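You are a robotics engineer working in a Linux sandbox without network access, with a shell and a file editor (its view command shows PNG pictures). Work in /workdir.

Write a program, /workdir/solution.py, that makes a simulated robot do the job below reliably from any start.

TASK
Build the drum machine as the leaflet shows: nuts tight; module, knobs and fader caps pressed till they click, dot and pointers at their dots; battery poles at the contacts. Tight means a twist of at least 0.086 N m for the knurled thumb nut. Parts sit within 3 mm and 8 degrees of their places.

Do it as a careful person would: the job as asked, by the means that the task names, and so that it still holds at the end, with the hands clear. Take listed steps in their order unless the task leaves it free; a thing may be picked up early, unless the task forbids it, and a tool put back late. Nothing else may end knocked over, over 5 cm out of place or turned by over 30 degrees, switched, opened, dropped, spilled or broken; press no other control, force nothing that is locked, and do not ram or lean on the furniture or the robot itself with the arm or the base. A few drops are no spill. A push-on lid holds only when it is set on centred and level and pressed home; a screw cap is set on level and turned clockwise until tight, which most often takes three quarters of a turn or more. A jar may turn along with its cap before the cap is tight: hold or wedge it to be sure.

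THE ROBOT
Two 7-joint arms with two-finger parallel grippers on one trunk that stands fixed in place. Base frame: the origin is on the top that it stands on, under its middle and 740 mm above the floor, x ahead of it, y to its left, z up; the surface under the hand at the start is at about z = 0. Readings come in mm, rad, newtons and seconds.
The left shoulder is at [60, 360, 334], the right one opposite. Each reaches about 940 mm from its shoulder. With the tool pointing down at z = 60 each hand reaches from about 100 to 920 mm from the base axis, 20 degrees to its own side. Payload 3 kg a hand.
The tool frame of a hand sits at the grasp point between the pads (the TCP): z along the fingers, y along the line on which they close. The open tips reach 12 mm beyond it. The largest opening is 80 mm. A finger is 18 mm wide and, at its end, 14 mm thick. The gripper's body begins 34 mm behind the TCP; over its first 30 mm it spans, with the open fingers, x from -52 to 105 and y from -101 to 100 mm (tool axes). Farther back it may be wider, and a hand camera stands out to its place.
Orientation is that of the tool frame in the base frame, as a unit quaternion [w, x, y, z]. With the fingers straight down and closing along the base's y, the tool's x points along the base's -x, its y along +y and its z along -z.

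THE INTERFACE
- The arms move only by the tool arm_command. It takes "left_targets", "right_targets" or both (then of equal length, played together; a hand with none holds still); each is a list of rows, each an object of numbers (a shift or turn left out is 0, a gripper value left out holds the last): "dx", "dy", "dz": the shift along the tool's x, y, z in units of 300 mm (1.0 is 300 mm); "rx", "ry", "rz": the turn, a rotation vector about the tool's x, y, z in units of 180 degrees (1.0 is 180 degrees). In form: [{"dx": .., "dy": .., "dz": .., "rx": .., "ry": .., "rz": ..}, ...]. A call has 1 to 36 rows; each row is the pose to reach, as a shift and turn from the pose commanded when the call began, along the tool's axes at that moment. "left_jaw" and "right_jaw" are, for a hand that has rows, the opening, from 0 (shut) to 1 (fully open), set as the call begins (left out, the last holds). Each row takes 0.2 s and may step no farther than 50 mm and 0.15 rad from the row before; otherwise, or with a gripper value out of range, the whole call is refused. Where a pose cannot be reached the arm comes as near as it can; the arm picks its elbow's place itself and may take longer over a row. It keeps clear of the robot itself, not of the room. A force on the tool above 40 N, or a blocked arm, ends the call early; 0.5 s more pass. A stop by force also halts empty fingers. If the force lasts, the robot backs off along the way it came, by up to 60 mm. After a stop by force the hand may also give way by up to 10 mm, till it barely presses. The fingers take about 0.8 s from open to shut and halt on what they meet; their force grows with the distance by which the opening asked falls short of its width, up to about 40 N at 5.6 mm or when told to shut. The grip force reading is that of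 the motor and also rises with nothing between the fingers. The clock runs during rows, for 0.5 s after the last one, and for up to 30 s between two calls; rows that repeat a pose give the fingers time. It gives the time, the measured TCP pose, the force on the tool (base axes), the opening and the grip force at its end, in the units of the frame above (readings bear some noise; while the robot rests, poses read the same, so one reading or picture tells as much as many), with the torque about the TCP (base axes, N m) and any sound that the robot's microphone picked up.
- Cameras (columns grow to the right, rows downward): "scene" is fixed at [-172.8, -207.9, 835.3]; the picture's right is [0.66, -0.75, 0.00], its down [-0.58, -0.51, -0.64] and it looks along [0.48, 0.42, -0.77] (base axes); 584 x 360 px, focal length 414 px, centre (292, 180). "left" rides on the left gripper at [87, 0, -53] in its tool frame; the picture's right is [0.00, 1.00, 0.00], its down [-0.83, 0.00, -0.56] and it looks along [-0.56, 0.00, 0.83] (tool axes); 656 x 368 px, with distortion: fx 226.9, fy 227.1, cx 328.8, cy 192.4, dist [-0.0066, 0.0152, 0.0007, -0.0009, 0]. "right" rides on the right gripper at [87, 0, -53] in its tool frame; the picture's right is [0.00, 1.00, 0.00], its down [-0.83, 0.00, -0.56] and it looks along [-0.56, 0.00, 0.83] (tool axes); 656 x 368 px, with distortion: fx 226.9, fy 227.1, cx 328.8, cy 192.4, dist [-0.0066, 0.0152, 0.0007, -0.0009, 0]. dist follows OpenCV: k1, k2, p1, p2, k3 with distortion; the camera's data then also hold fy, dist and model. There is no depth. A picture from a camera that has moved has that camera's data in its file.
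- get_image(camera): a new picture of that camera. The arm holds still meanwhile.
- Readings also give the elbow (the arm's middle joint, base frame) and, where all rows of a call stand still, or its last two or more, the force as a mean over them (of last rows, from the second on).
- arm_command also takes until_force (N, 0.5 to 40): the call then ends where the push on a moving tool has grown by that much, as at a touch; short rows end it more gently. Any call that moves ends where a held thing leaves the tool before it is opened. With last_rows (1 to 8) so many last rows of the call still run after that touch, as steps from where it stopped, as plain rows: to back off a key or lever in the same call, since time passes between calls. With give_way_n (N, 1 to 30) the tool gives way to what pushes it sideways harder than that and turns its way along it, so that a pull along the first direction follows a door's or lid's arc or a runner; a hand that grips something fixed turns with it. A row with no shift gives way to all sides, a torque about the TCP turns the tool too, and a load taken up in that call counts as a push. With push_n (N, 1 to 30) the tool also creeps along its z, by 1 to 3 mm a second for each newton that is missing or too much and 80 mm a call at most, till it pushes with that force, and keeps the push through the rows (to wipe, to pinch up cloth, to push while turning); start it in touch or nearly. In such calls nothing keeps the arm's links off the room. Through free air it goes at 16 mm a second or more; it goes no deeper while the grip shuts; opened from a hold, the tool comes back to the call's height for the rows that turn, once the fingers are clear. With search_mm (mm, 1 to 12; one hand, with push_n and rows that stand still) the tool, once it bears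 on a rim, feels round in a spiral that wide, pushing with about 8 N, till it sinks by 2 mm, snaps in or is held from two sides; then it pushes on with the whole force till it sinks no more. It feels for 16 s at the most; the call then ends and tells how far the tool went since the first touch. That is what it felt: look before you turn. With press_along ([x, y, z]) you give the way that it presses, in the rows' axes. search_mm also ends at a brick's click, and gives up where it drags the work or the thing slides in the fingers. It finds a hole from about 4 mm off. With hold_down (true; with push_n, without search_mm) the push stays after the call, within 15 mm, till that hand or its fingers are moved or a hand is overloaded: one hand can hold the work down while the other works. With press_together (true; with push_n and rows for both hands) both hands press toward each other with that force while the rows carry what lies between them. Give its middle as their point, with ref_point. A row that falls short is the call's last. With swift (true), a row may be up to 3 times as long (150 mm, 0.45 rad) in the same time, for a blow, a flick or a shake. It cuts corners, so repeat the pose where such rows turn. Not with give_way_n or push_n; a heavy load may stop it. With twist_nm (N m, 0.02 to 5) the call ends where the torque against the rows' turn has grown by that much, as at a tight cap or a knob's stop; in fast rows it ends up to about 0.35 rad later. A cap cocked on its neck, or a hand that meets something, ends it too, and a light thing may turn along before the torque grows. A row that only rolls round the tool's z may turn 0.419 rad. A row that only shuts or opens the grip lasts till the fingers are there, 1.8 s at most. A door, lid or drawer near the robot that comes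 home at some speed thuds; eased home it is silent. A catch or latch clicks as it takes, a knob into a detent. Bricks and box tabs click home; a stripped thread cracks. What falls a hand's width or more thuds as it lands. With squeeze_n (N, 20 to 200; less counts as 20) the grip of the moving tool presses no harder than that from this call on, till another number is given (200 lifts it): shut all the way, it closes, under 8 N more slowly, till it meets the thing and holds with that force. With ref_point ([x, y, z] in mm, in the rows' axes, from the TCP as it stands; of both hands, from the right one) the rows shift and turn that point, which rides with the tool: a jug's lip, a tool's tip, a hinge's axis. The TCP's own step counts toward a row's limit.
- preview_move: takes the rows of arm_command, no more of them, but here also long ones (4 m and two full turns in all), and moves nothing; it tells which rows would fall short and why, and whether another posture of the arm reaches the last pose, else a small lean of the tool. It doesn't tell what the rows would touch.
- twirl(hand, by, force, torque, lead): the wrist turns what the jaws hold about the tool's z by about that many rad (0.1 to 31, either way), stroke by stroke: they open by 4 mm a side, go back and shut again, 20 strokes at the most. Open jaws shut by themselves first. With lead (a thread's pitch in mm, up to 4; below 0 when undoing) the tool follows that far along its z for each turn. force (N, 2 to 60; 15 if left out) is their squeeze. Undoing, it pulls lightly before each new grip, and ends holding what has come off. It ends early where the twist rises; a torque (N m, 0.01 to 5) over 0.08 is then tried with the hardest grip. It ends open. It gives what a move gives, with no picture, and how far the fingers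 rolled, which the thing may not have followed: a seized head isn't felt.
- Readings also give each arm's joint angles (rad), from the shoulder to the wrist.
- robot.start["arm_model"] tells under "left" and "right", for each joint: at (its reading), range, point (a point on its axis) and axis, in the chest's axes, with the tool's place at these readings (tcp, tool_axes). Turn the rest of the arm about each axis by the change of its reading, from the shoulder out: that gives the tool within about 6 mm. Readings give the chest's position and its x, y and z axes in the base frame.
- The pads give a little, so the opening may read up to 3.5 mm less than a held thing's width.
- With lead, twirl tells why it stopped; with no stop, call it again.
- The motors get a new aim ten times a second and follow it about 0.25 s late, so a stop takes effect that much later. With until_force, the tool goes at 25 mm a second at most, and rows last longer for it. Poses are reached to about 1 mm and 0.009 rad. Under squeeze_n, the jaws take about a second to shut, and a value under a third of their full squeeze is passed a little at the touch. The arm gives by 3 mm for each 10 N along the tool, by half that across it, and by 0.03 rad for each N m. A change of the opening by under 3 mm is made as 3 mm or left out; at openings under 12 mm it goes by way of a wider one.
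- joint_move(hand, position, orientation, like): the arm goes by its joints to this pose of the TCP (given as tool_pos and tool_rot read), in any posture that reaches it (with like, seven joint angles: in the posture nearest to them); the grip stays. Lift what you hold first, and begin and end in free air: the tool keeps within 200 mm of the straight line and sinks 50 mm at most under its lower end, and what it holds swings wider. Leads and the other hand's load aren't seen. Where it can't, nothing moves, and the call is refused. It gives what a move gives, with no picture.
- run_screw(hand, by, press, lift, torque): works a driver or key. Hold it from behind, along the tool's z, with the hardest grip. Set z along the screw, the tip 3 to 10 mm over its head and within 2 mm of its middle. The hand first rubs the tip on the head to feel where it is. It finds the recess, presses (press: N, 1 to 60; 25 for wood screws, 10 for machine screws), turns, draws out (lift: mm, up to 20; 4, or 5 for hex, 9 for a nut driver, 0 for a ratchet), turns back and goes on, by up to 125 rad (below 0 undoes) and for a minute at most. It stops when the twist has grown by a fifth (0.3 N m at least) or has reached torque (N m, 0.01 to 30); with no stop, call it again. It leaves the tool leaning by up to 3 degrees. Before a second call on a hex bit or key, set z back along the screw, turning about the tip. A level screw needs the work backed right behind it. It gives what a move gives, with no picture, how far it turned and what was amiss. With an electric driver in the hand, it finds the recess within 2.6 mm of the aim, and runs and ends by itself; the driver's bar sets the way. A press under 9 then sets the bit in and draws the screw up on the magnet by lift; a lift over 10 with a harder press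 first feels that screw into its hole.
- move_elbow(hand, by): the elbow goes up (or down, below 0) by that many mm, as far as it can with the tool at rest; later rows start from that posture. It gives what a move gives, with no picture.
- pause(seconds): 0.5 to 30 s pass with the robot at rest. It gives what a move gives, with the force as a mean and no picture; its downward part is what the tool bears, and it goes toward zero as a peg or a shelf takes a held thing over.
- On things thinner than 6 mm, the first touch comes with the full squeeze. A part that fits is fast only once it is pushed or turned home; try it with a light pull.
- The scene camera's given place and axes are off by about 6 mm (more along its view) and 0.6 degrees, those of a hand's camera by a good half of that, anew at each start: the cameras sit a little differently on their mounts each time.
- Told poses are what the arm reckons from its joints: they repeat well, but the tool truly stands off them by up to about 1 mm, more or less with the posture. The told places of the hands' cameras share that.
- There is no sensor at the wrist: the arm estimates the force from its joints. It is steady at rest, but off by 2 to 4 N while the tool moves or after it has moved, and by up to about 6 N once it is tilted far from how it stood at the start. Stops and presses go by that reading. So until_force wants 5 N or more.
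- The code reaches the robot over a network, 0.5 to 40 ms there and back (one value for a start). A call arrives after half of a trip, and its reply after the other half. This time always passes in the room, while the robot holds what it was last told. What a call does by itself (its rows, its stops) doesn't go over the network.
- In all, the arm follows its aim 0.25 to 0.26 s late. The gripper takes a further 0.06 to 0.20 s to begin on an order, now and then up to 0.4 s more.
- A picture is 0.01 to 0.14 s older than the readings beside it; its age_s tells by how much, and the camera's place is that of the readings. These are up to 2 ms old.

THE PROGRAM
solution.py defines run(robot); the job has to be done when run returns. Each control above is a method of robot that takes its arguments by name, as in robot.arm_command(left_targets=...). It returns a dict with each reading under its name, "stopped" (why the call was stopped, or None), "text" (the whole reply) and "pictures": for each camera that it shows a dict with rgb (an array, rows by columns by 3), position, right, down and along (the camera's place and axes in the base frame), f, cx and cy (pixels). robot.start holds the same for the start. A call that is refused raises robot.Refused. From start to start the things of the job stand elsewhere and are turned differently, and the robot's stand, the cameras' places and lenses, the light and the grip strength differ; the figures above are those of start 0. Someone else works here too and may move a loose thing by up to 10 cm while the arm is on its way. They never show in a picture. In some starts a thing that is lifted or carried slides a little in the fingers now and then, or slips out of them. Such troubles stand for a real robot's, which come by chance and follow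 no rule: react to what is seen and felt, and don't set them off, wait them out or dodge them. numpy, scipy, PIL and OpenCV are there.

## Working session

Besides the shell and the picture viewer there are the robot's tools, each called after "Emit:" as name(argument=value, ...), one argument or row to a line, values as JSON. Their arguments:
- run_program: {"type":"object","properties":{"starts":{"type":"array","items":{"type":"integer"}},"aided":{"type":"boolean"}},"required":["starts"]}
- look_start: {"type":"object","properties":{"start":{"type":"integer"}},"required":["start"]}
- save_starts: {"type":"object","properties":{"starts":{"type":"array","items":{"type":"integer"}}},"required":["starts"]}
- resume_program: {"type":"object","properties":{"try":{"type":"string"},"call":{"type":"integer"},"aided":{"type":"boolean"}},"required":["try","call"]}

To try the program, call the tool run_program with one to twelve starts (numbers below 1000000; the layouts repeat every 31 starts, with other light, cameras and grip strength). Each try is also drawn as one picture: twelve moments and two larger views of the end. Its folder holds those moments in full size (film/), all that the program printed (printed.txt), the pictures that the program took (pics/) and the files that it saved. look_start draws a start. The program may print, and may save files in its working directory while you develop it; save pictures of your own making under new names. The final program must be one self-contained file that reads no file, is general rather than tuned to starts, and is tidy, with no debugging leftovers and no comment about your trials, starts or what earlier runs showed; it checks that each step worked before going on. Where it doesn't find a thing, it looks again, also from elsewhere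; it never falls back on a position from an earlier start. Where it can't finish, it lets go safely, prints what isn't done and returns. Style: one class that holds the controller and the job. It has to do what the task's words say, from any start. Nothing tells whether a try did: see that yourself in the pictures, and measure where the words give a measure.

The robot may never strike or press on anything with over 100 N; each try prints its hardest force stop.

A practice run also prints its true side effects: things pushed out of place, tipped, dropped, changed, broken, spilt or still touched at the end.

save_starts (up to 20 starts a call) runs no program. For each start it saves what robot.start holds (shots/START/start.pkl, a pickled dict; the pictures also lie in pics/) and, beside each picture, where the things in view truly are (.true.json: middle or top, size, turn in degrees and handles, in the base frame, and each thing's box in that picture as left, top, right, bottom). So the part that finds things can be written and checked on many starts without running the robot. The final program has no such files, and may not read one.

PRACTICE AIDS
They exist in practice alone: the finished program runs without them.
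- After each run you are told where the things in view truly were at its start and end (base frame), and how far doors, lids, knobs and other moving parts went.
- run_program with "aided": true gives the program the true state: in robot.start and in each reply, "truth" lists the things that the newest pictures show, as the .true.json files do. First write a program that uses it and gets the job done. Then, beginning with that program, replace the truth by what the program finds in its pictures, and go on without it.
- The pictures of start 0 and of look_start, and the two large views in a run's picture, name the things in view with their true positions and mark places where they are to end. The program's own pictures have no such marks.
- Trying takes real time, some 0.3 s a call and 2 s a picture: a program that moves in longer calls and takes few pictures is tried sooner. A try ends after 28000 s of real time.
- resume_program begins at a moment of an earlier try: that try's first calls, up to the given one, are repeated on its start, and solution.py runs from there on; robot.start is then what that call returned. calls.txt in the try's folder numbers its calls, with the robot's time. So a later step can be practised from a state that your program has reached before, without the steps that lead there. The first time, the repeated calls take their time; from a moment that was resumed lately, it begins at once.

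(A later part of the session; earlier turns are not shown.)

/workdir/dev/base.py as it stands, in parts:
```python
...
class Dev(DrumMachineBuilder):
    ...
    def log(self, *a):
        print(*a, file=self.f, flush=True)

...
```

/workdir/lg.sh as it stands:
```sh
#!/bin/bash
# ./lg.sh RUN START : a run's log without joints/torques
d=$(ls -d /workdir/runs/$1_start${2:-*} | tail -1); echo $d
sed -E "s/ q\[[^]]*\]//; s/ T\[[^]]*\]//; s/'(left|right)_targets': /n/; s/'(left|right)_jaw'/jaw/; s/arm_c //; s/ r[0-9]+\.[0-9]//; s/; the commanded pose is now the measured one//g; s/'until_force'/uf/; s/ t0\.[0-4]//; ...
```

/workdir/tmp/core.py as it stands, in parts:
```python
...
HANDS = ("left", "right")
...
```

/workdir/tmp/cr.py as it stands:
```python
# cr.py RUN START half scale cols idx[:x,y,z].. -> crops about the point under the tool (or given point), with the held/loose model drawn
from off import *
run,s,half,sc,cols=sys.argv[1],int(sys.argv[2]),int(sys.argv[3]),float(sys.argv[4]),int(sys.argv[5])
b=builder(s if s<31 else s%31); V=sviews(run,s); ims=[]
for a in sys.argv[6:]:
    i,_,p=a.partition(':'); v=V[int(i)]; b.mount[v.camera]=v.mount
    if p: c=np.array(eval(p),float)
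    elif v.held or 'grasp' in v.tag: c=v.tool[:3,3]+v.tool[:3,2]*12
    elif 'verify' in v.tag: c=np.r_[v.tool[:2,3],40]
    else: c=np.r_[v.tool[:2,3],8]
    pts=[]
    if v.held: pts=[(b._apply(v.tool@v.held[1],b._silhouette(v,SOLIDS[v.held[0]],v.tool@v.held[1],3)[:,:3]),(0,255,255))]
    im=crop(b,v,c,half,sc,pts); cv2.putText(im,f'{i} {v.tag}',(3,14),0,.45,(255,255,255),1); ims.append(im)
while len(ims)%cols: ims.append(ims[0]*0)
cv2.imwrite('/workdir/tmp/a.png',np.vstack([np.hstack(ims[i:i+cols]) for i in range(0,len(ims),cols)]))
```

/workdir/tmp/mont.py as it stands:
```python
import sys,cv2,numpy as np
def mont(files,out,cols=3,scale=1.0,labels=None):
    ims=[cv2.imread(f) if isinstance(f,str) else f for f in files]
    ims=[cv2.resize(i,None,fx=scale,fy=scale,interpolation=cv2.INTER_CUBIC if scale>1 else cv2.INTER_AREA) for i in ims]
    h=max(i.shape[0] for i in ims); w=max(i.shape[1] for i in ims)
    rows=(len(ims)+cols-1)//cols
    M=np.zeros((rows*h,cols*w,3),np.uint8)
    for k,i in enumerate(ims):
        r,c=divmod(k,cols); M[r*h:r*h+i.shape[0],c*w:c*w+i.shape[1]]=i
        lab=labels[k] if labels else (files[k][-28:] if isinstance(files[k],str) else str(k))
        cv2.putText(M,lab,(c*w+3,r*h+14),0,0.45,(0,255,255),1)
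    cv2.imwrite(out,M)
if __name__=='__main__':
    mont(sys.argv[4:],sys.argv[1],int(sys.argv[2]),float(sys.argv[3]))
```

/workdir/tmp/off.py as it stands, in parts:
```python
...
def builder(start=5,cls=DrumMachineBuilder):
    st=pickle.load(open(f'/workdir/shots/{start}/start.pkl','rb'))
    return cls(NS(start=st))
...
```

View /workdir/tmp/a.png

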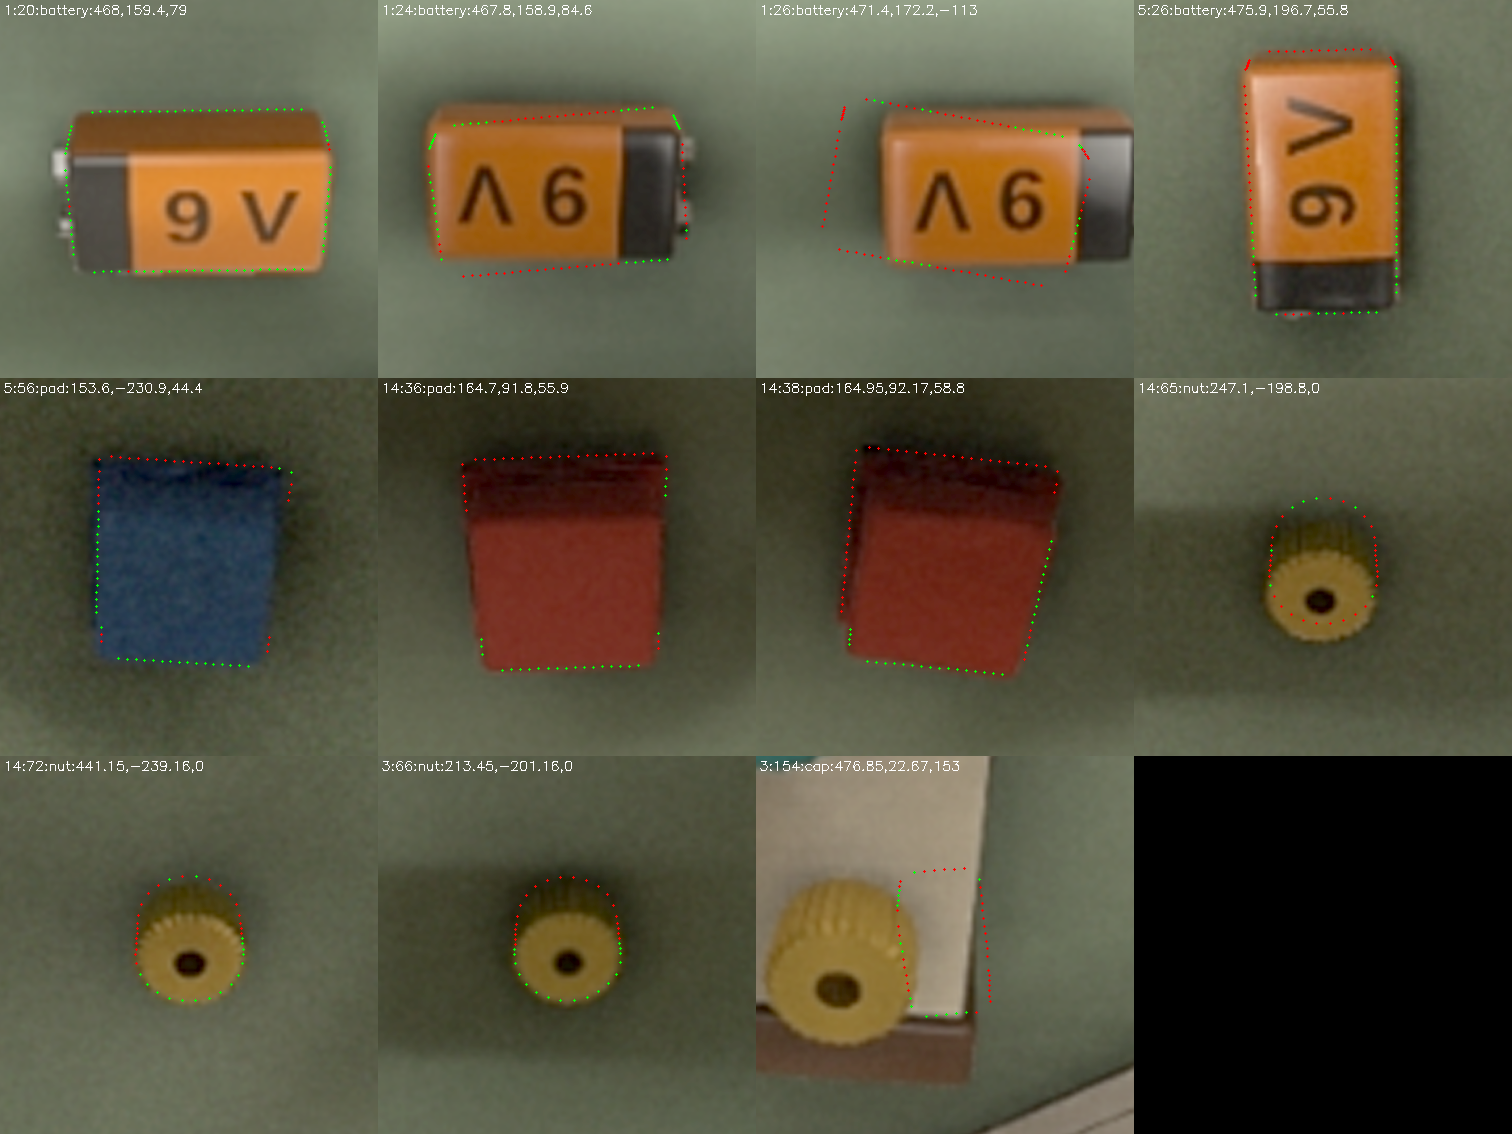

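```bash
cd /workdir; ./lg.sh 032 3 | awk '/^STEP 13 /{p=1} /^STEP 18 /{p=0} p' | grep -E "STEP|pic |fit |HELD|HOVER|INSERTED|TRUTH|RELAY|TROUBLE" | cut -c1-150
```

```text
STEP 13 knob black t779 real 1038 call 397
 HOVER left [282.57 -140.76 0. ] y-126.0 grip 325 0 cost 0.5
 #400 pic 75 left hover knob
 fit 1 2 [282.13 -140.37 0. ] y-126.0 d [-0.45 0.4 0. 0. 0. 0. ] 34 0.77
 fit 1 2 [282.13 -140.36 0. ] y-129.0 d [0. 0.01 0. 0. 0. 0. ] 35 0.8
 #403 pic 76 left grasp knob
 fit 1 2 [282.73 -140.5 0. ] y-129.0 d [0.62 -0.2 0. 0. 0. 0. ] 7 0.47
 HELD [0.01 -0.01 16.9 ] y-34.9
 #407 pic 77 left seat knob
 fit 1 6 [383.98 147.49 75.05] y-90.4 d [0. 0. -0.35 0. 0. 0. ] 15 0.94
 fit 2 3 [316.96 94.94 0. ] y-91.1 d [0.92 1.62 0. 0. 0. -0.8 ] 245 0.81
 fit 1 3 [316.73 93.95 0. ] y-91.2 d [-0.23 -0.98 0. 0. 0. -0.05] 117 0.79
 INSERTED knob foot-rest 10.4 off [1.37 -0.71 11.65 -0.08 0.1 0.23]
TROUBLE attempt the knob does not go into its seat @ ['_insert', '_insert']
STEP 13 knob black t803 real 1068 call 414
 #417 pic 78 left seat knob
 fit 1 6 [385.88 146.19 75.11] y-91.0 d [0. 0. -0.14 0. 0. 0. ] 14 0.88
 fit 2 3 [316.94 95.2 0. ] y-91.1 d [0.21 1.25 0. 0. 0. 0.08] 244 0.82
 fit 1 3 [316.7 94.4 0. ] y-91.3 d [-0.24 -0.81 0. 0. 0. -0.16] 101 0.67
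 INSERTED knob foot-rest -0.5 off [0.42 0.54 0.81 0.04 -0.37 0.28]
 #425 pic 79 left verify knob
 TRUTH drum machine case [317.0, 95.0, 26.0] -91.0 0 [0.0, 52.0]
STEP 14 knob teal t820 real 1110 call 425
 HOVER left [480.37 -116.3 0. ] y-48.0 grip 35 0 cost 0.4
 #428 pic 80 left hover knob
 fit 1 2 [481.43 -111.79 0. ] y-86.0 d [-0.91 0.27 0. 0. 0. 0. ] 34 0.77
 fit 1 2 [481.46 -111.8 0. ] y-89.0 d [0.02 -0.01 0. 0. 0. 0. ] 35 0.8
 HOVER left [481.46 -111.8 0. ] y-89.0 grip 130 0 cost 0.1
 #431 pic 81 left hover knob
 fit 1 2 [481.62 -112.96 0. ] y-89.0 d [0.16 -1.16 0. 0. 0. 0. ] 30 0.68
 fit 1 2 [481.59 -112.95 0. ] y-83.0 d [-0.03 0.01 0. 0. 0. 0. ] 31 0.7
 #434 pic 82 left grasp knob
 fit 1 2 [480.91 -112.74 0. ] y-83.0 d [-0.56 0.1 0. 0. 0. 0. ] 11 0.73
 HELD [0.04 0.69 17.3 ] y129.9
 #438 pic 83 left seat knob
 fit 1 6 [385.23 111.1 75.23] y-91.3 d [0. 0. -0.07 0. 0. 0. ] 15 1.0
 fit 2 3 [316.69 95.22 0. ] y-91.0 d [-0.01 0.83 0. 0. 0. 0.25] 207 0.84
 fit 1 3 [316.68 95.34 0. ] y-91.2 d [-0.02 0.12 0. 0. 0. -0.17] 42 0.56
 INSERTED knob foot-rest -0.2 off [-0.52 -1.24 1.13 0.39 -0.12 0.63]
 #450 pic 84 left verify knob
 TRUTH drum machine case [317.0, 95.0, 26.0] -91.0 0 [0.0, 52.0]
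 TRUTH teal pointer knob [386.0, 111.0, 49.0] -97.0 0 [40.0, 57.0]
STEP 15 knob black t857 real 1175 call 450
 HOVER left [446.77 45.03 0. ] y-140.0 grip 145 0 cost 0.3
 #453 pic 85 left hover knob
 fit 1 2 [446.94 44.22 0. ] y-140.0 d [0.17 -0.81 0. 0. 0. 0. ] 42 0.95
 fit 1 2 [446.95 44.24 0. ] y-141.0 d [0.01 0.02 0. 0. 0. 0. ] 42 0.95
 #456 pic 86 left grasp knob
 fit 1 2 [446.48 44.1 0. ] y-141.0 d [-0.46 -0.3 0. 0. 0. 0. ] 7 0.47
 HELD [-0.05 0.03 16.8 ] y145.1
 #460 pic 87 left seat knob
 fit 1 6 [384.56 75.93 74.49] y-91.1 d [0. 0. -0.71 0. 0. 0. ] 15 0.94
 fit 2 3 [316.63 94.88 0. ] y-91.1 d [-0.04 -0.47 0. 0. 0. 0.11] 189 0.84
 fit 1 3 [316.68 94.93 0. ] y-91.2 d [0.05 0.06 0. 0. 0. -0.14] 48 0.68
 INSERTED knob foot-rest -0.6 off [-0.12 0.07 0.69 -0.12 -0.11 0.1 ]
 #468 pic 88 left verify knob
 TRUTH drum machine case [317.0, 95.0, 26.0] -91.0 0 [0.0, 52.0]
 TRUTH black pointer knob [385.0, 75.0, 49.0] -101.0 0 [40.0, 57.0]
STEP 16 knob teal t879 real 1215 call 468
 HOVER left [414.69 -271.76 0. ] y-100.0 grip 30 0 cost 1.1
 #472 pic 89 left hover knob
 fit 1 2 [414.37 -271.14 0. ] y-100.0 d [-0.32 0.62 0. 0. 0. 0. ] 31 0.7
 fit 1 2 [414.37 -271.17 0. ] y-94.0 d [0.01 -0.04 0. 0. 0. 0. ] 32 0.73
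 HOVER left [414.37 -271.17 0. ] y-94.0 grip 30 -15 cost 1.2
 #475 pic 90 left hover knob
 fit 1 2 [414.46 -270.95 0. ] y-94.0 d [0.09 0.22 0. 0. 0. 0. ] 41 0.93
 fit 1 2 [414.49 -270.94 0. ] y-97.0 d [0.03 0.02 0. 0. 0. 0. ] 40 0.91
 #478 pic 91 left grasp knob
 fit 1 2 [414.33 -271.22 0. ] y-97.0 d [-0.21 -0.3 0. 0. 0. 0. ] 4 0.21
 HELD [-1.42 -0.82 19.7 ] y30.0 t15.1
RELAY left knob
 #483 pic 92 left setdown
 HOVER left [440. -220. 0.] y-94.0 grip 35 0 cost 0.1
 #490 pic 93 left hover knob
 fit 1 2 [440.68 -220.51 0. ] y-94.0 d [0.68 -0.51 0. 0. 0. 0. ] 42 0.95
 fit 1 2 [440.69 -220.52 0. ] y-94.0 d [0. -0. 0. 0. 0. 0.] 42 0.95
 #493 pic 94 left grasp knob
 fit 1 2 [440.72 -220.18 0. ] y-94.0 d [0.09 0.38 0. 0. 0. 0. ] 8 0.5
 HELD [-0.05 -0.03 17.4 ] y35.1
 #497 pic 95 left seat knob
 fit 1 6 [383.42 39.62 74.92] y-91.3 d [0. 0. -0.28 0. 0. 0. ] 15 1.0
 fit 2 3 [316.8 95.68 0. ] y-91.1 d [0.12 0.75 0. 0. 0. 0.15] 145 0.84
 fit 1 3 [316.79 95.46 0. ] y-91.3 d [-0. -0.22 0. 0. 0. -0.22] 36 0.59
 INSERTED knob foot-rest -0.2 off [-0.12 -0.09 1.12 -0.09 0.05 -0.25]
 #503 pic 96 left verify knob
 TRUTH drum machine case [317.0, 95.0, 26.0] -91.0 0 [0.0, 52.0]
STEP 17 cap orange t925 real 1279 call 503
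 HOVER right [557.93 -190.72 0. ] y126.0 grip 270 0 cost 0.4
 #509 pic 97 right hover cap
 fit 1 3 [557.4 -191.05 0. ] y131.3 d [-0.52 -0.34 0. 0. 0. 5.28] 47 0.98
 #512 pic 98 right grasp cap
 fit 1 1 [557.97 -190.78 0. ] y131.3 d [0.45 0.4 0. 0. 0. 0. ] 21 1.0
 HELD [0. 0.49 15.2 ] y-90.1
 #518 pic 99 right seat cap
 fit 1 6 [305.49 183.06 74.62] y88.9 d [0. 0. -0.38 0. 0. 0. ] 22 1.0
 fit 2 3 [317.86 95.59 0. ] y-91.2 d [1.07 0.13 0. 0. 0. 0.11] 147 0.79
 fit 1 3 [317.78 95.29 0. ] y-91.3 d [-0.08 -0.31 0. 0. 0. -0.07] 73 0.67
 INSERTED cap foot-rest -0.3 off [1.19 0.14 0.62 0.11 -0.12 0.06]
 #525 pic 100 right verify cap
 TRUTH drum machine case [317.0, 95.0, 26.0] -91.0 0 [0.0, 52.0]
```

```bash
cd /workdir/tmp; python3 cr.py 032 3 38 4 5 75 76 77 79:385,147,50 80 81 82 83 84:386,111,50 85 86 87 88:385,75,50 93 94 95 96:384,40,50 97 98 99
```

```text
(no output)
```

View /workdir/tmp/a.png

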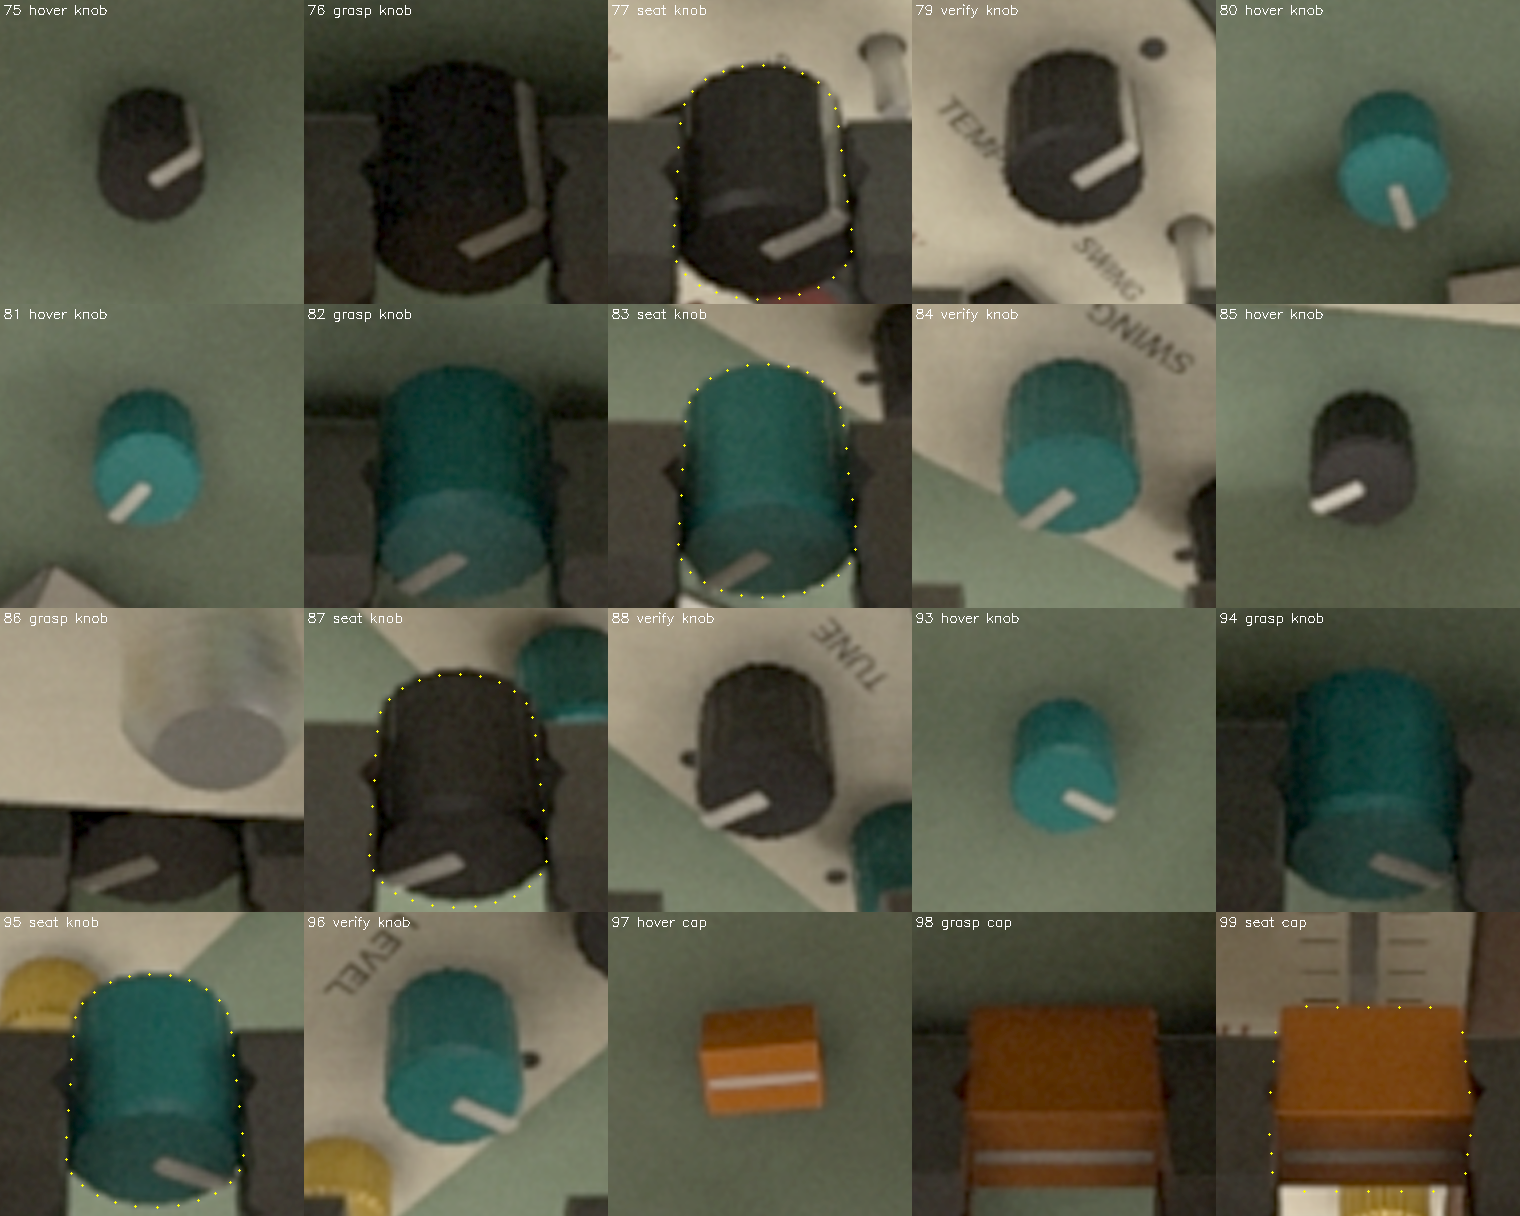

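```bash
cd /workdir; cat > lg.sh <<'EOF'
#!/bin/bash
# ./lg.sh RUN START : a run's log without joints/torques
d=$(ls -d /workdir/runs/$1_start${2:-*} | tail -1); echo $d
sed -E "s/ q\[[^]]*\]//; s/ T\[[^]]*\]//; s/'(left|right)_targets': /n/; s/'(left|right)_jaw'/jaw/; s/arm_c //; s/ r[0-9]+\.[0-9]//; s/; the commanded pose is now the measured one//g; s/'until_force'/uf/; s/ t0\.[0-4]//; s/ +/ /g; s/stopped: [^|]*//; s/\[ /[/g; s/the force on the tool changed by as much as was asked[^|]*/TOUCH /; s/ \(the readings are from after the stop\)//" $d/log.txt
EOF
./lg.sh 032 3 | grep -E "search_mm|push_n|INSERTED" | cut -c1-420; echo; ./lg.sh 032 14 | awk '/^STEP 10 /{p++} p==2' | cut -c1-230 | tail -42
```

```text
 #65 l {'push_n': 8, 'search_mm': 3, n3} -> [345.7 47.6 37.5] y-91.1 F[1.2, -1.4, 1.0] w17.1 g33.9 t116 STOP stopped in row 3 (left hand): it sank and bears again, or is held from two sides the left tool went since the first touch: [0.5, 1.5, -3.2] | stopped in row 3 (left hand): it sank and bears again, or is held from two sides
 INSERTED module foot-rest 0.0 off [0.29 1.37 1.02 0.03 0.1 -0.77]
 #66 l {'push_n': 24, n10} -> [345.8 47.6 36.4] y-91.1 F[-3.1, 7.0, 23.6] w17.1 g33.9 t118 heard: snap
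 INSERTED battery foot-rest -0.3 off [0.06 0.22 -0.31 0.08 0.08 0.11]
 INSERTED pad foot-rest -0.5 off [-0.27 -0.08 1.49 0.15 0.15 0.15]
 INSERTED pad foot-rest 0.8 off [0.41 0.07 2.8 -0.14 -0.04 -0.03]
 INSERTED pad foot-rest 0.1 off [-0.28 0.51 2.1 0.04 0.13 -0.09]
 INSERTED pad foot-rest 0.8 off [-0.62 0.43 2.84 -0.27 -0.14 0.02]
 INSERTED pad foot-rest 0.9 off [0.16 -0.07 2.9 -0.18 0.21 0.03]
 INSERTED pad foot-rest -0.8 off [0.4 0.12 1.19 -0.09 -0.05 -0.16]
 INSERTED plate foot-rest -0.1 off [0.1 0.24 -0.09 0. 0.02 0.19]
 INSERTED nut foot-rest 0.2 off [-0.03 0.04 4.7 0.09 0.19 -0.17]
 #287 l {'push_n': 8, 'search_mm': 3, n3} -> [242. 2.8 58.7] y-0.3 F[0.9, -0.1, 2.1] w16.6 g34.0 t471 STOP stopped in row 3 (left hand): it sank and bears again, or is held from two sides the left tool went since the first touch: [-0.6, -0.1, -2.8] | stopped in row 3 (left hand): it sank and bears again, or is held from two sides
 INSERTED nut foot-rest 0.3 off [-0.29 -0.13 4.82 -0.05 0.12 0.16]
 INSERTED nut foot-rest 0.9 off [-0.18 -0.5 5.4 0. -0.24 -0.03]
 #373 l {'push_n': 8, 'search_mm': 3, n3} -> [244.3 188.7 59.2] y-120.3 F[1.3, -1.7, 2.6] w17.1 g34.3 t689 STOP stopped in row 3 (left hand): it sank and bears again, or is held from two sides the left tool went since the first touch: [2.3, 2.5, -2.8] | stopped in row 3 (left hand): it sank and bears again, or is held from two sides
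 INSERTED nut foot-rest 0.3 off [2.74 2.97 4.8 -0. -0. 0.19]
 #413 l {'push_n': 8, 'search_mm': 3, n3} -> [387.2 145.8 68.9] y-122.9 F[0.4, -1.2, 0.3] w18.1 g33.7 t802 STOP stopped in row 3 (left hand): the force on the tool passed its limit at 40 N the left tool went since the first touch: [1.3, -0.3, 0.0] | stops so far: 1, the hardest at 40 N | stopped in row 3 (left hand): the force on the tool passed its limit at 40 N (the readings are from after the stop)
 INSERTED knob foot-rest 10.4 off [1.37 -0.71 11.65 -0.08 0.1 0.23]
 #421 l {'push_n': 8, 'search_mm': 3, n3} -> [386.3 147.4 58.2] y-125.9 t0.6 F[1.1, -0.6, 2.6] w18.1 g34.2 t815 STOP stopped in row 3 (left hand): it sank and bears again, or is held from two sides the left tool went since the first touch: [-0.3, 0.1, 0.2] | stops so far: 1, the hardest at 40 N | stopped in row 3 (left hand): it sank and bears again, or is held from two sides
 INSERTED knob foot-rest -0.5 off [0.42 0.54 0.81 0.04 -0.37 0.28]
 #422 l {'push_n': 24, n10} -> [386.6 147.6 56.8] y-125.9 t0.6 F[-3.2, 3.6, 23.1] w18.1 g34.1 t817 heard: snap | stops so far: 1, the hardest at 40 N
 #446 l {'push_n': 8, 'search_mm': 3, n3} -> [385.2 110.6 58.5] y36.4 F[0.4, -0.7, 1.5] w18.1 g33.8 t852 STOP stopped in row 3 (left hand): it sank and bears again, or is held from two sides the left tool went since the first touch: [-0.3, -0.3, -0.2] | stops so far: 1, the hardest at 40 N | stopped in row 3 (left hand): it sank and bears again, or is held from two sides
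 INSERTED knob foot-rest -0.2 off [-0.52 -1.24 1.13 0.39 -0.12 0.63]
 #447 l {'push_n': 24, n10} -> [385.1 111. 57.1] y36.4 F[-5.8, 4.4, 23.3] w18.1 g34.3 t854 heard: snap | stops so far: 1, the hardest at 40 N
 INSERTED knob foot-rest -0.6 off [-0.12 0.07 0.69 -0.12 -0.11 0.1 ]
 #465 l {'push_n': 24, n10} -> [384.5 75.2 56.7] y48.1 F[-6.3, 4.1, 23.7] w17.8 g34.3 t876 heard: snap | stops so far: 1, the hardest at 40 N
 INSERTED knob foot-rest -0.2 off [-0.12 -0.09 1.12 -0.09 0.05 -0.25]
 #500 l {'push_n': 24, n10} -> [383.9 40.1 57. ] y-52.7 F[-6.8, 6.2, 22.5] w17.8 g34.5 t922 heard: snap | stops so far: 1, the hardest at 40 N
 #521 r {'push_n': 8, 'search_mm': 3, n3} -> [307.4 182.7 56.2] y-1.3 F[0.2, -2.1, 3.2] w19.1 g33.9 t953 STOP stopped in row 3 (right hand): it sank and bears again, or is held from two sides the right tool went since the first touch: [1.0, -0.4, -7.4] | stops so far: 1, the hardest at 40 N | stopped in row 3 (right hand): it sank and bears again, or is held from two sides
 INSERTED cap foot-rest -0.3 off [1.19 0.14 0.62 0.11 -0.12 0.06]
 #522 r {'push_n': 14, n10} -> [307.5 182.3 55.1] y-1.1 F[-1.9, -6.8, 14.3] w19.1 g33.3 t955 heard: snap | stops so far: 1, the hardest at 40 N
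 #540 r {'push_n': 8, 'search_mm': 3, n3} -> [326.9 8. 54.9] y89.6 F[-0.8, -0.5, 2.0] w12.7 g33.8 t980 STOP stopped in row 3 (right hand): it sank and bears again, or is held from two sides the right tool went since the first touch: [-2.6, -1.0, -8.7] | heard: snap | stops so far: 1, the hardest at 40 N | stopped in row 3 (right hand): it sank and bears again, or is held from two sides
 INSERTED cap foot-rest -1.1 off [-1.99 -0.48 -0.23 -0.11 -0.01 0. ]
 #541 r {'push_n': 14, n10} -> [326.9 8. 54.9] y89.6 F[-3.9, -4.5, 14.9] w12.7 g33.8 t983 stops so far: 1, the hardest at 40 N
 #542 r {'push_n': 20, n10} -> [326.9 8. 54.9] y89.6 F[-5.3, -6.3, 20.3] w12.7 g34.3 t985 stops so far: 1, the hardest at 40 N

 #268 joint l {} -> [487. -232.9 135.1] y29.7 F[-0.2, 1.2, 0.0] w36.8 g0.1 t460 
 #269 joint l {} -> [557.3 -232.4 89.6] y30.2 F[-0.1, 0.6, 0.1] w36.8 g0.0 t462 
 #270 l {n1} -> [557.1 -232.7 90.3] y30.2 F[-0.1, 0.1, 0.0] w36.8 g0.1 t462 
 #271 pic 66 left hover nut
 fit 1 2 [559.15 -233.17 0. ] y-0.0 d [1.87 -1.03 0. 0. 0. 0. ] 23 0.61
 #272 l {uf: 12, n4, jaw: 29.4} -> [558.5 -233.4 15.3] y30.2 F[-0.6, 0.8, 0.8] w28.8 g0.1 t466 
 #273 l {'squeeze_n': 200, n1, jaw: 0.0} -> [558.6 -233.5 15.4] y30.2 F[-0.6, 0.8, 0.8] w16.5 g37.4 t467 
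 #274 pic 67 left grasp nut
 fit 1 2 [559.49 -232.96 0. ] y-0.0 d [0.34 0.22 0. 0. 0. 0. ] 7 0.5
 #275 l {n2} -> [558.5 -233.3 91. ] y30.2 F[-0.3, 0.1, -0.2] w16.5 g37.3 t468 
 HELD [-0.55 -0.32 15.4 ] y30.2
 #276 joint r {} -> [324.9 -794. 665.7] y-54.7 t6.3 F[0.0, 1.7, 1.2] w32.6 g0.0 t471 
 #277 joint l {} -> [241.3 13.9 90.8] y0.6 F[0.3, 0.1, -0.3] w16.5 g36.9 t474 
 #278 l {n1} -> [241.4 13.6 90.8] y0.6 F[0.4, 0.1, -0.2] w16.5 g37.4 t475 
 #279 pic 68 left seat nut
 fit 1 6 [242. 13.58 76.33] y-29.6 d [0. 0. 0.94 0. 0. 0. ] 9 0.64
 fit 2 3 [317.85 106.79 0. ] y-89.9 d [0.82 0.44 0. 0. 0. -0.07] 257 0.85
 fit 1 3 [317.91 106.94 0. ] y-89.9 d [0.05 0.15 0. 0. 0. -0. ] 112 0.78
 #280 l {uf: 12, n3} -> [241.9 14.5 66. ] y0.5 F[0.6, -0.5, 0.4] w16.6 g37.4 t477 
 #281 l {n3} -> [241.9 14.8 65.7] y0.6 F[-1.1, -0.2, 0.2] w16.6 g37.4 t478 
 #282 l {n3} -> [242.9 14.4 65.4] y0.6 F[0.0, 0.1, 0.0] w16.6 g37.3 t479 
 #283 l {n3} -> [242. 14.5 65.9] y0.6 F[0.5, 0.3, -0.4] w16.6 g37.3 t480 
 #284 l {n3} -> [242.7 14.3 65.6] y0.6 F[0.7, 0.9, 1.4] w16.6 g37.0 t481 
 #285 l {n3} -> [242.3 14.9 66.1] y0.6 F[0.5, 0.9, -0.3] w16.6 g37.2 t483 
 ALIGNED [0.17 -0.12 -0.64 0.08 -0.14 -0.29]
 #286 l {uf: 9, n5} -> [242.4 14.9 61.6] y0.6 F[-0.3, 0.2, 0.8] w16.6 g37.1 t484 STOP stopped in row 4 (left hand): TOUCH 
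 #287 l {'push_n': 8, 'search_mm': 3, n3} -> [238.8 15.1 58.9] y0.3 F[0.2, 1.9, -0.3] w16.5 g36.9 t490 STOP stopped in row 3 (left hand): it sank and bears again, or is held from two sides the left tool went since the first touch:
 INSERTED nut foot-rest 0.9 off [-3.67 0.32 5.44 -0.31 -0.09 0.06]
 #288 l {n10} -> [238.8 15.3 58.3] y125.7 F[1.1, -0.4, -4.5] w16.5 g37.2 t492 
 #289 l {n1, jaw: 26.4} -> [238.8 15.3 59.4] y125.3 F[0.7, 0.5, 0.4] w26.5 g0.1 t493 
 #290 l {n1} -> [239.3 15.1 53.5] y125.3 F[0.0, 0.4, -0.4] w26.5 g0.0 t494 
 #291 l {n12, jaw: 26.4} -> [239.5 15.6 54. ] y16.0 F[-0.3, 0.4, -0.4] w26.5 g0.0 t497 
 #292 l {'squeeze_n': 20, n13, jaw: 0.0} -> [238.8 15.9 53.4] y125.1 F[-4.8, 6.9, 12.9] w16.9 g17.5 t500 
 #293 l {n12, jaw: 26.4} -> [240. 15.2 54.2] y16.0 F[-0.4, 0.8, 0.5] w26.9 g0.1 t504 
 #294 l {'squeeze_n': 20, n13, jaw: 0.0} -> [239.5 15.2 53.4] y125.2 F[0.6, 1.9, -0.3] w16.9 g18.0 t507 
 #295 l {n12, jaw: 26.4} -> [239.7 15. 53.5] y16.0 t0.5 F[-1.1, -0.3, -0.6] w26.9 g0.1 t510 
 #296 l {'squeeze_n': 20, n13, jaw: 0.0} -> [239.1 15.4 52.9] y125.3 F[-0.4, 2.1, 0.5] w16.9 g17.3 t514 
 #297 l {n12, jaw: 26.4} -> [239.7 15.4 53.5] y16.1 F[-0.3, 1.1, 0.7] w26.9 g0.1 t517 
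 #298 l {'squeeze_n': 20, n13, jaw: 0.0} -> [239.1 15.5 53.3] y134.1 F[-1.0, -1.0, -2.0] w16.8 g17.7 t521 STOP stopped in row 13 (left hand): the force on the tool passed its limit at 40 N stops so far: 1, the hardest at 40 N | st
TROUBLE attempt the left hand did not arrive: stopped in row 13 (left hand): the force on the tool passed its limit at 40 N @ ['_screw', '_roll', '_expect_at']
 #299 l {n1, jaw: 21.8} -> [239.1 15.5 53.2] y132.7 F[-0.4, 0.6, -1.1] w21.8 g0.2 t522 stops so far: 1, the hardest at 40 N
 #300 l {n3} -> [239.6 15.2 97. ] y132.7 F[-0.1, 0.0, -0.9] w21.8 g0.1 t523 stops so far: 1, the hardest at 40 N
```

```bash
cd /workdir; grep -E "^  #(28[6-9]|29[0-9]) " runs/032_start14/log.txt | sed -E "s/\{[^}]*\}//; s/ +/ /g" | cut -c1-330; ls runs/032_start14 runs/032_start14/film; cat runs/032_start14/printed.txt | head; sed -n '290,300p' runs/032_start14/calls.txt
```

```text
 #286 arm_c l -> [242.4 14.9 61.6] y0.6 t0.0 F[-0.3, 0.2, 0.8] T[-0.21, -0.11, 0.07] w16.6 g37.1 q[-1.03 0.2 -0.04 2.74 0.04 0.21 -1.12] t484 r1.9 STOP stopped in row 4 (left hand): the force on the tool changed by as much as was asked; the commanded pose now lies on the row's line, as far along as the tool got stopped in row 4 
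 #287 arm_c l -> [238.8 15.1 58.9] y0.3 t0.3 F[0.2, 1.9, -0.3] T[-0.31, -0.12, 0.11] w16.5 g36.9 q[-1.05 0.21 -0.04 2.74 0.05 0.19 -1.14] t490 r11.8 STOP stopped in row 3 (left hand): it sank and bears again, or is held from two sides; the commanded pose is now the measured one the left tool went since the first touch: [-3.5, 0.
 #288 arm_c l -> [238.8 15.3 58.3] y125.7 t0.4 F[1.1, -0.4, -4.5] T[-0.11, -0.07, 0.12] w16.5 g37.2 q[-0.14 0.34 -0.78 2.68 0.84 0.33 2.38] t492 r6.1 
 #289 arm_c l -> [238.8 15.3 59.4] y125.3 t0.1 F[0.7, 0.5, 0.4] T[-0.21, -0.06, 0.06] w26.5 g0.1 q[-0.13 0.33 -0.79 2.68 0.83 0.32 2.4 ] t493 r0.9 
 #290 arm_c l -> [239.3 15.1 53.5] y125.3 t0.1 F[0.0, 0.4, -0.4] T[-0.32, -0.16, 0.1] w26.5 g0.0 q[-0.15 0.35 -0.75 2.67 0.87 0.32 2.37] t494 r0.5 
 #291 arm_c l -> [239.5 15.6 54. ] y16.0 t0.0 F[-0.3, 0.4, -0.4] T[-0.13, -0.24, 0.12] w26.5 g0.0 q[-1.13 0.22 0.03 2.74 -0.04 0.18 -1.34] t497 r1.7 
 #292 arm_c l -> [238.8 15.9 53.4] y125.1 t0.2 F[-4.8, 6.9, 12.9] T[-0.07, -0.18, -0.02] w16.9 g17.5 q[-0.17 0.35 -0.73 2.67 0.86 0.31 2.38] t500 r7.8 
 #293 arm_c l -> [240. 15.2 54.2] y16.0 t0.3 F[-0.4, 0.8, 0.5] T[-0.22, -0.2, 0.04] w26.9 g0.1 q[-1.1 0.22 0.01 2.73 -0.03 0.19 -1.35] t504 r2.3 
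 #294 arm_c l -> [239.5 15.2 53.4] y125.2 t0.2 F[0.6, 1.9, -0.3] T[-0.37, -0.27, 0.12] w16.9 g18.0 q[-0.16 0.35 -0.75 2.67 0.87 0.31 2.37] t507 r7.9 
 #295 arm_c l -> [239.7 15. 53.5] y16.0 t0.5 F[-1.1, -0.3, -0.6] T[-0.02, -0.25, 0.16] w26.9 g0.1 q[-1.1 0.23 0.01 2.73 0. 0.19 -1.38] t510 r2.7 
 #296 arm_c l -> [239.1 15.4 52.9] y125.3 t0.2 F[-0.4, 2.1, 0.5] T[-0.23, -0.11, 0.02] w16.9 g17.3 q[-0.16 0.36 -0.75 2.67 0.88 0.32 2.37] t514 r8.1 
 #297 arm_c l -> [239.7 15.4 53.5] y16.1 t0.2 F[-0.3, 1.1, 0.7] T[-0.38, -0.14, 0.1] w26.9 g0.1 q[-1.13 0.23 0.03 2.73 -0.05 0.18 -1.33] t517 r3.1 
 #298 arm_c l -> [239.1 15.5 53.3] y134.1 t0.2 F[-1.0, -1.0, -2.0] T[-0.22, -0.18, 0.08] w16.8 g17.7 q[-0.17 0.35 -0.74 2.67 0.85 0.31 2.24] t521 r9.8 STOP stopped in row 13 (left hand): the force on the tool passed its limit at 40 N (the readings are from after the stop); the commanded pose is now the measured one stops so far:
 #299 arm_c l -> [239.1 15.5 53.2] y132.7 t0.3 F[-0.4, 0.6, -1.1] T[-0.2, -0.21, 0.08] w21.8 g0.2 q[-0.17 0.35 -0.74 2.67 0.85 0.31 2.26] t522 r1.9 stops so far: 1, the hardest at 40 N
runs/032_start14:
calls.txt
film
film.png
log.txt
pics
pics.pkl
printed.txt
solution.py
world.pkl

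runs/032_start14/film:
00_0s.png
01_31s.png
02_59s.png
03_95s.png
04_124s.png
05_159s.png
06_199s.png
07_252s.png
08_314s.png
09_419s.png
10_523s.png
11_626s.png
ubles')
                                        ^^^^^^^^^^^^^^^^^^^^^^^^^^^^^^^^^^^^^^^
RuntimeError: too many troubles

290 493.9 s arm_command
291 496.9 s arm_command
292 500.4 s arm_command
293 503.5 s arm_command
294 507.2 s arm_command
295 510.4 s arm_command
296 514.1 s arm_command
297 517.2 s arm_command
298 521.1 s arm_command
299 522.3 s arm_command
300 523.4 s arm_command
```

```bash
cd /workdir/tmp; python3 -c "
from off import *
b=builder(5)
for h in HANDS: print(h,b.arms[h].limits.T, b.arms[h].signs)
"; cd ..; grep -E "^  #" runs/032_start3/log.txt | awk '/squeeze_n.: 20,/{n++; if(n%4==1){print prev; print}} /twirl/{print} {prev=$0}' | sed -E "s/\{[^}]*\}//; s/ +/ /g; s/ T\[[^]]*\]//" | cut -c1-260;  grep -E "^  #" runs/032_start14/log.txt | awk '/squeeze_n.: 20,/{n++; if(n%4==1){print prev; print}} /twirl/{print} {prev=$0}' | sed -E "s/\{[^}]*\}//; s/ +/ /g; s/ T\[[^]]*\]//" | cut -c1-260 | head -8
```

```text
left [[-2.86 -1.73 -2.86  0.1  -2.86 -0.58 -2.08]
 [ 2.86  1.73  2.86  3.04  2.86  3.12  3.65]] [-1.  1. -1.  1. -1.  1. -1.]
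right [[-2.86 -1.73 -2.86  0.1  -2.86 -0.58 -3.65]
 [ 2.86  1.73  2.86  3.04  2.86  3.12  2.08]] [1. 1. 1. 1. 1. 1. 1.]
 #253 arm_c l -> [393.5 184.7 53.8] y60.0 t0.2 F[0.0, 1.0, 1.7] w26.7 g0.1 q[-0.59 0.21 0.08 2.77 -0.09 0.16 -1.46] t372 r1.8 
 #254 arm_c l -> [392.6 184.8 53.4] y159.6 t0.2 F[-1.5, 1.0, -0.1] w16.9 g20.2 q[ 0.42 0.32 -0.71 2.71 0.86 0.28 2.39] t376 r8.1 
 #261 arm_c l -> [393.5 184.8 54. ] y59.9 t0.2 F[-0.9, -0.7, 0.2] w26.8 g0.1 q[-0.59 0.21 0.09 2.77 -0.1 0.16 -1.46] t402 r3.7 
 #262 arm_c l -> [392.4 185.4 53.6] y159.0 t0.1 F[-2.4, 2.3, 0.6] w16.8 g18.2 q[ 0.43 0.32 -0.72 2.71 0.85 0.28 2.41] t406 r9.0 
 #268 twirl l -> [393. 185. 54.1] y-164.3 t0.3 F[0.8, 0.3, -1.2] w27.8 g0.0 q[ 0.27 0.27 -0.59 2.73 0.73 0.23 1.85] t442 r27.9 STOP the twist at the wrist rose to the torque asked for fingers rolled: 2.321 | strokes: 3 | stopped: the twist at the wrist rose to
 #293 arm_c l -> [242.7 2.1 53.6] y20.4 t0.3 F[0.6, -1.0, 0.2] w26.9 g0.1 q[-1.25 0.25 0.12 2.69 -0.13 0.21 -1.36] t486 r2.6 
 #294 arm_c l -> [241.5 2.7 53.1] y124.2 t0.2 F[-1.4, 1.2, 1.4] w16.9 g19.3 q[-0.27 0.35 -0.67 2.65 0.77 0.3 2.45] t489 r7.5 
 #301 arm_c l -> [242.8 2.5 53.7] y20.4 t0.3 F[-0.3, -1.2, -1.3] w26.8 g0.2 q[-1.26 0.25 0.13 2.69 -0.14 0.21 -1.35] t513 r2.5 
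 #302 arm_c l -> [241.4 3. 53.2] y124.1 t0.1 F[-2.5, 1.2, 2.4] w16.8 g19.0 q[-0.25 0.35 -0.68 2.64 0.8 0.31 2.44] t516 r10.2 
 #308 twirl l -> [241.4 3. 54. ] y161.2 t0.1 F[1.3, -1.6, 0.9] w27.8 g0.1 q[-0.33 0.33 -0.62 2.65 0.72 0.29 1.84] t546 r31.5 STOP the twist at the wrist rose to the torque asked for fingers rolled: 2.304 | strokes: 3 | stopped: the twist at the wrist rose to t
 #335 arm_c l -> [391.4 0.9 53.8] y34.8 t0.2 F[-0.2, -1.7, 1.3] w26.9 g0.0 q[-0.83 0.39 0.01 2.42 -0.02 0.34 -1.42] t587 r2.4 
 #336 arm_c l -> [390.4 1.4 53.3] y139.0 t0.2 F[-1.5, -0.7, -0.1] w16.9 g19.5 q[ 0.07 0.58 -0.79 2.35 0.89 0.53 2.41] t590 r9.7 
 #343 arm_c l -> [391.4 1.5 53.6] y34.6 t0.2 F[0.4, -0.4, 1.4] w26.8 g0.0 q[-0.82 0.39 -0.01 2.42 -0.01 0.34 -1.42] t616 r2.5 
 #344 arm_c l -> [390.6 1.7 53.3] y139.3 t0.1 F[0.2, -1.4, 1.5] w16.8 g17.9 q[ 0.08 0.59 -0.8 2.35 0.9 0.53 2.4 ] t620 r9.7 
 #350 twirl l -> [390.8 1. 54.2] y179.5 t0.3 F[0.9, -0.8, 0.1] w26.8 g0.1 q[-0.04 0.53 -0.69 2.37 0.77 0.48 1.78] t651 r25.9 STOP the twist at the wrist rose to the torque asked for fingers rolled: 2.391 | strokes: 3 | stopped: the twist at the wrist rose to t
 #379 arm_c l -> [244. 188.9 54.3] y-80.0 t0.2 F[-0.2, -0.7, 0.0] w26.3 g0.1 q[-1.67 0.49 1.17 2.83 1.78 -0.46 -0.96] t704 r3.1 
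 #380 arm_c l -> [244.3 188.9 53.8] y24.7 t0.2 F[-2.0, 0.3, 1.1] w17.1 g19.1 q[-0.95 0.29 0.32 2.64 2.75 -0.25 2.44] t707 r9.4 
 #387 arm_c l -> [244.4 188.5 53.5] y-80.2 t0.3 F[0.7, -1.0, 1.6] w26.8 g0.1 q[-1.67 0.49 1.17 2.84 1.76 -0.46 -0.93] t734 r3.7 
 #388 arm_c l -> [244. 188.5 52.8] y24.8 t0.1 F[2.1, 0.8, -1.3] w16.8 g20.1 q[-0.97 0.29 0.35 2.64 2.72 -0.24 2.47] t739 r13.4 
 #394 twirl l -> [244.2 189.1 53.2] y119.2 t0.3 F[1.6, -0.8, 1.4] w27.8 g0.0 q[-1.34 0.33 0.85 2.76 2.12 -0.29 1.54] t777 r44.5 STOP the twist at the wrist rose to the torque asked for fingers rolled: 1.885 | strokes: 4 | stopped: the twist at the wrist rose t
 #238 arm_c l -> [391.5 198.5 56. ] y60.7 t0.2 F[-0.7, -1.3, -0.2] w26.5 g0.0 q[-0.61 0.19 0.12 2.8 -0.16 0.15 -1.4 ] t359 r1.7 
 #239 arm_c l -> [390.5 198.5 55.1] y164.7 t0.1 F[-4.6, -1.2, -0.3] w16.9 g17.8 q[ 0.38 0.27 -0.65 2.75 0.76 0.24 2.4 ] t362 r7.5 
 #246 arm_c l -> [391.7 199. 56.3] y60.2 t0.3 F[-0.2, 0.2, -0.7] w26.8 g0.0 q[-0.6 0.19 0.11 2.8 -0.17 0.15 -1.38] t387 r3.6 
 #247 arm_c l -> [390.2 198.7 55.3] y164.3 t0.3 F[-4.1, -1.2, -0.2] w16.8 g17.8 q[ 0.4 0.27 -0.68 2.75 0.75 0.25 2.42] t391 r7.3 
 #255 twirl l -> [390.6 198.6 55.6] y165.1 t0.2 F[-0.5, 0.0, 0.3] w27.8 g0.0 q[ 0.38 0.27 -0.65 2.75 0.75 0.24 2.4 ] t419 r17.1 fingers rolled: 2.618 | strokes: 2
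 #257 twirl l -> [390.9 198.4 54.4] y165.1 t0.2 F[1.0, 0.3, -0.1] w27.8 g0.1 q[ 0.37 0.27 -0.65 2.75 0.78 0.24 2.38] t430 r14.1 fingers rolled: 2.618 | strokes: 2
 #259 twirl l -> [391. 198.4 54. ] y-134.2 t0.3 F[-0.5, 1.5, 0.4] w27.8 g0.0 q[ 0.16 0.24 -0.48 2.77 0.57 0.19 1.48] t446 r19.1 STOP the twist at the wrist rose to the torque asked for fingers rolled: 1.501 | strokes: 3 | stopped: the twist at the wrist rose t
 #291 arm_c l -> [239.5 15.6 54. ] y16.0 t0.0 F[-0.3, 0.4, -0.4] w26.5 g0.0 q[-1.13 0.22 0.03 2.74 -0.04 0.18 -1.34] t497 r1.7 
```

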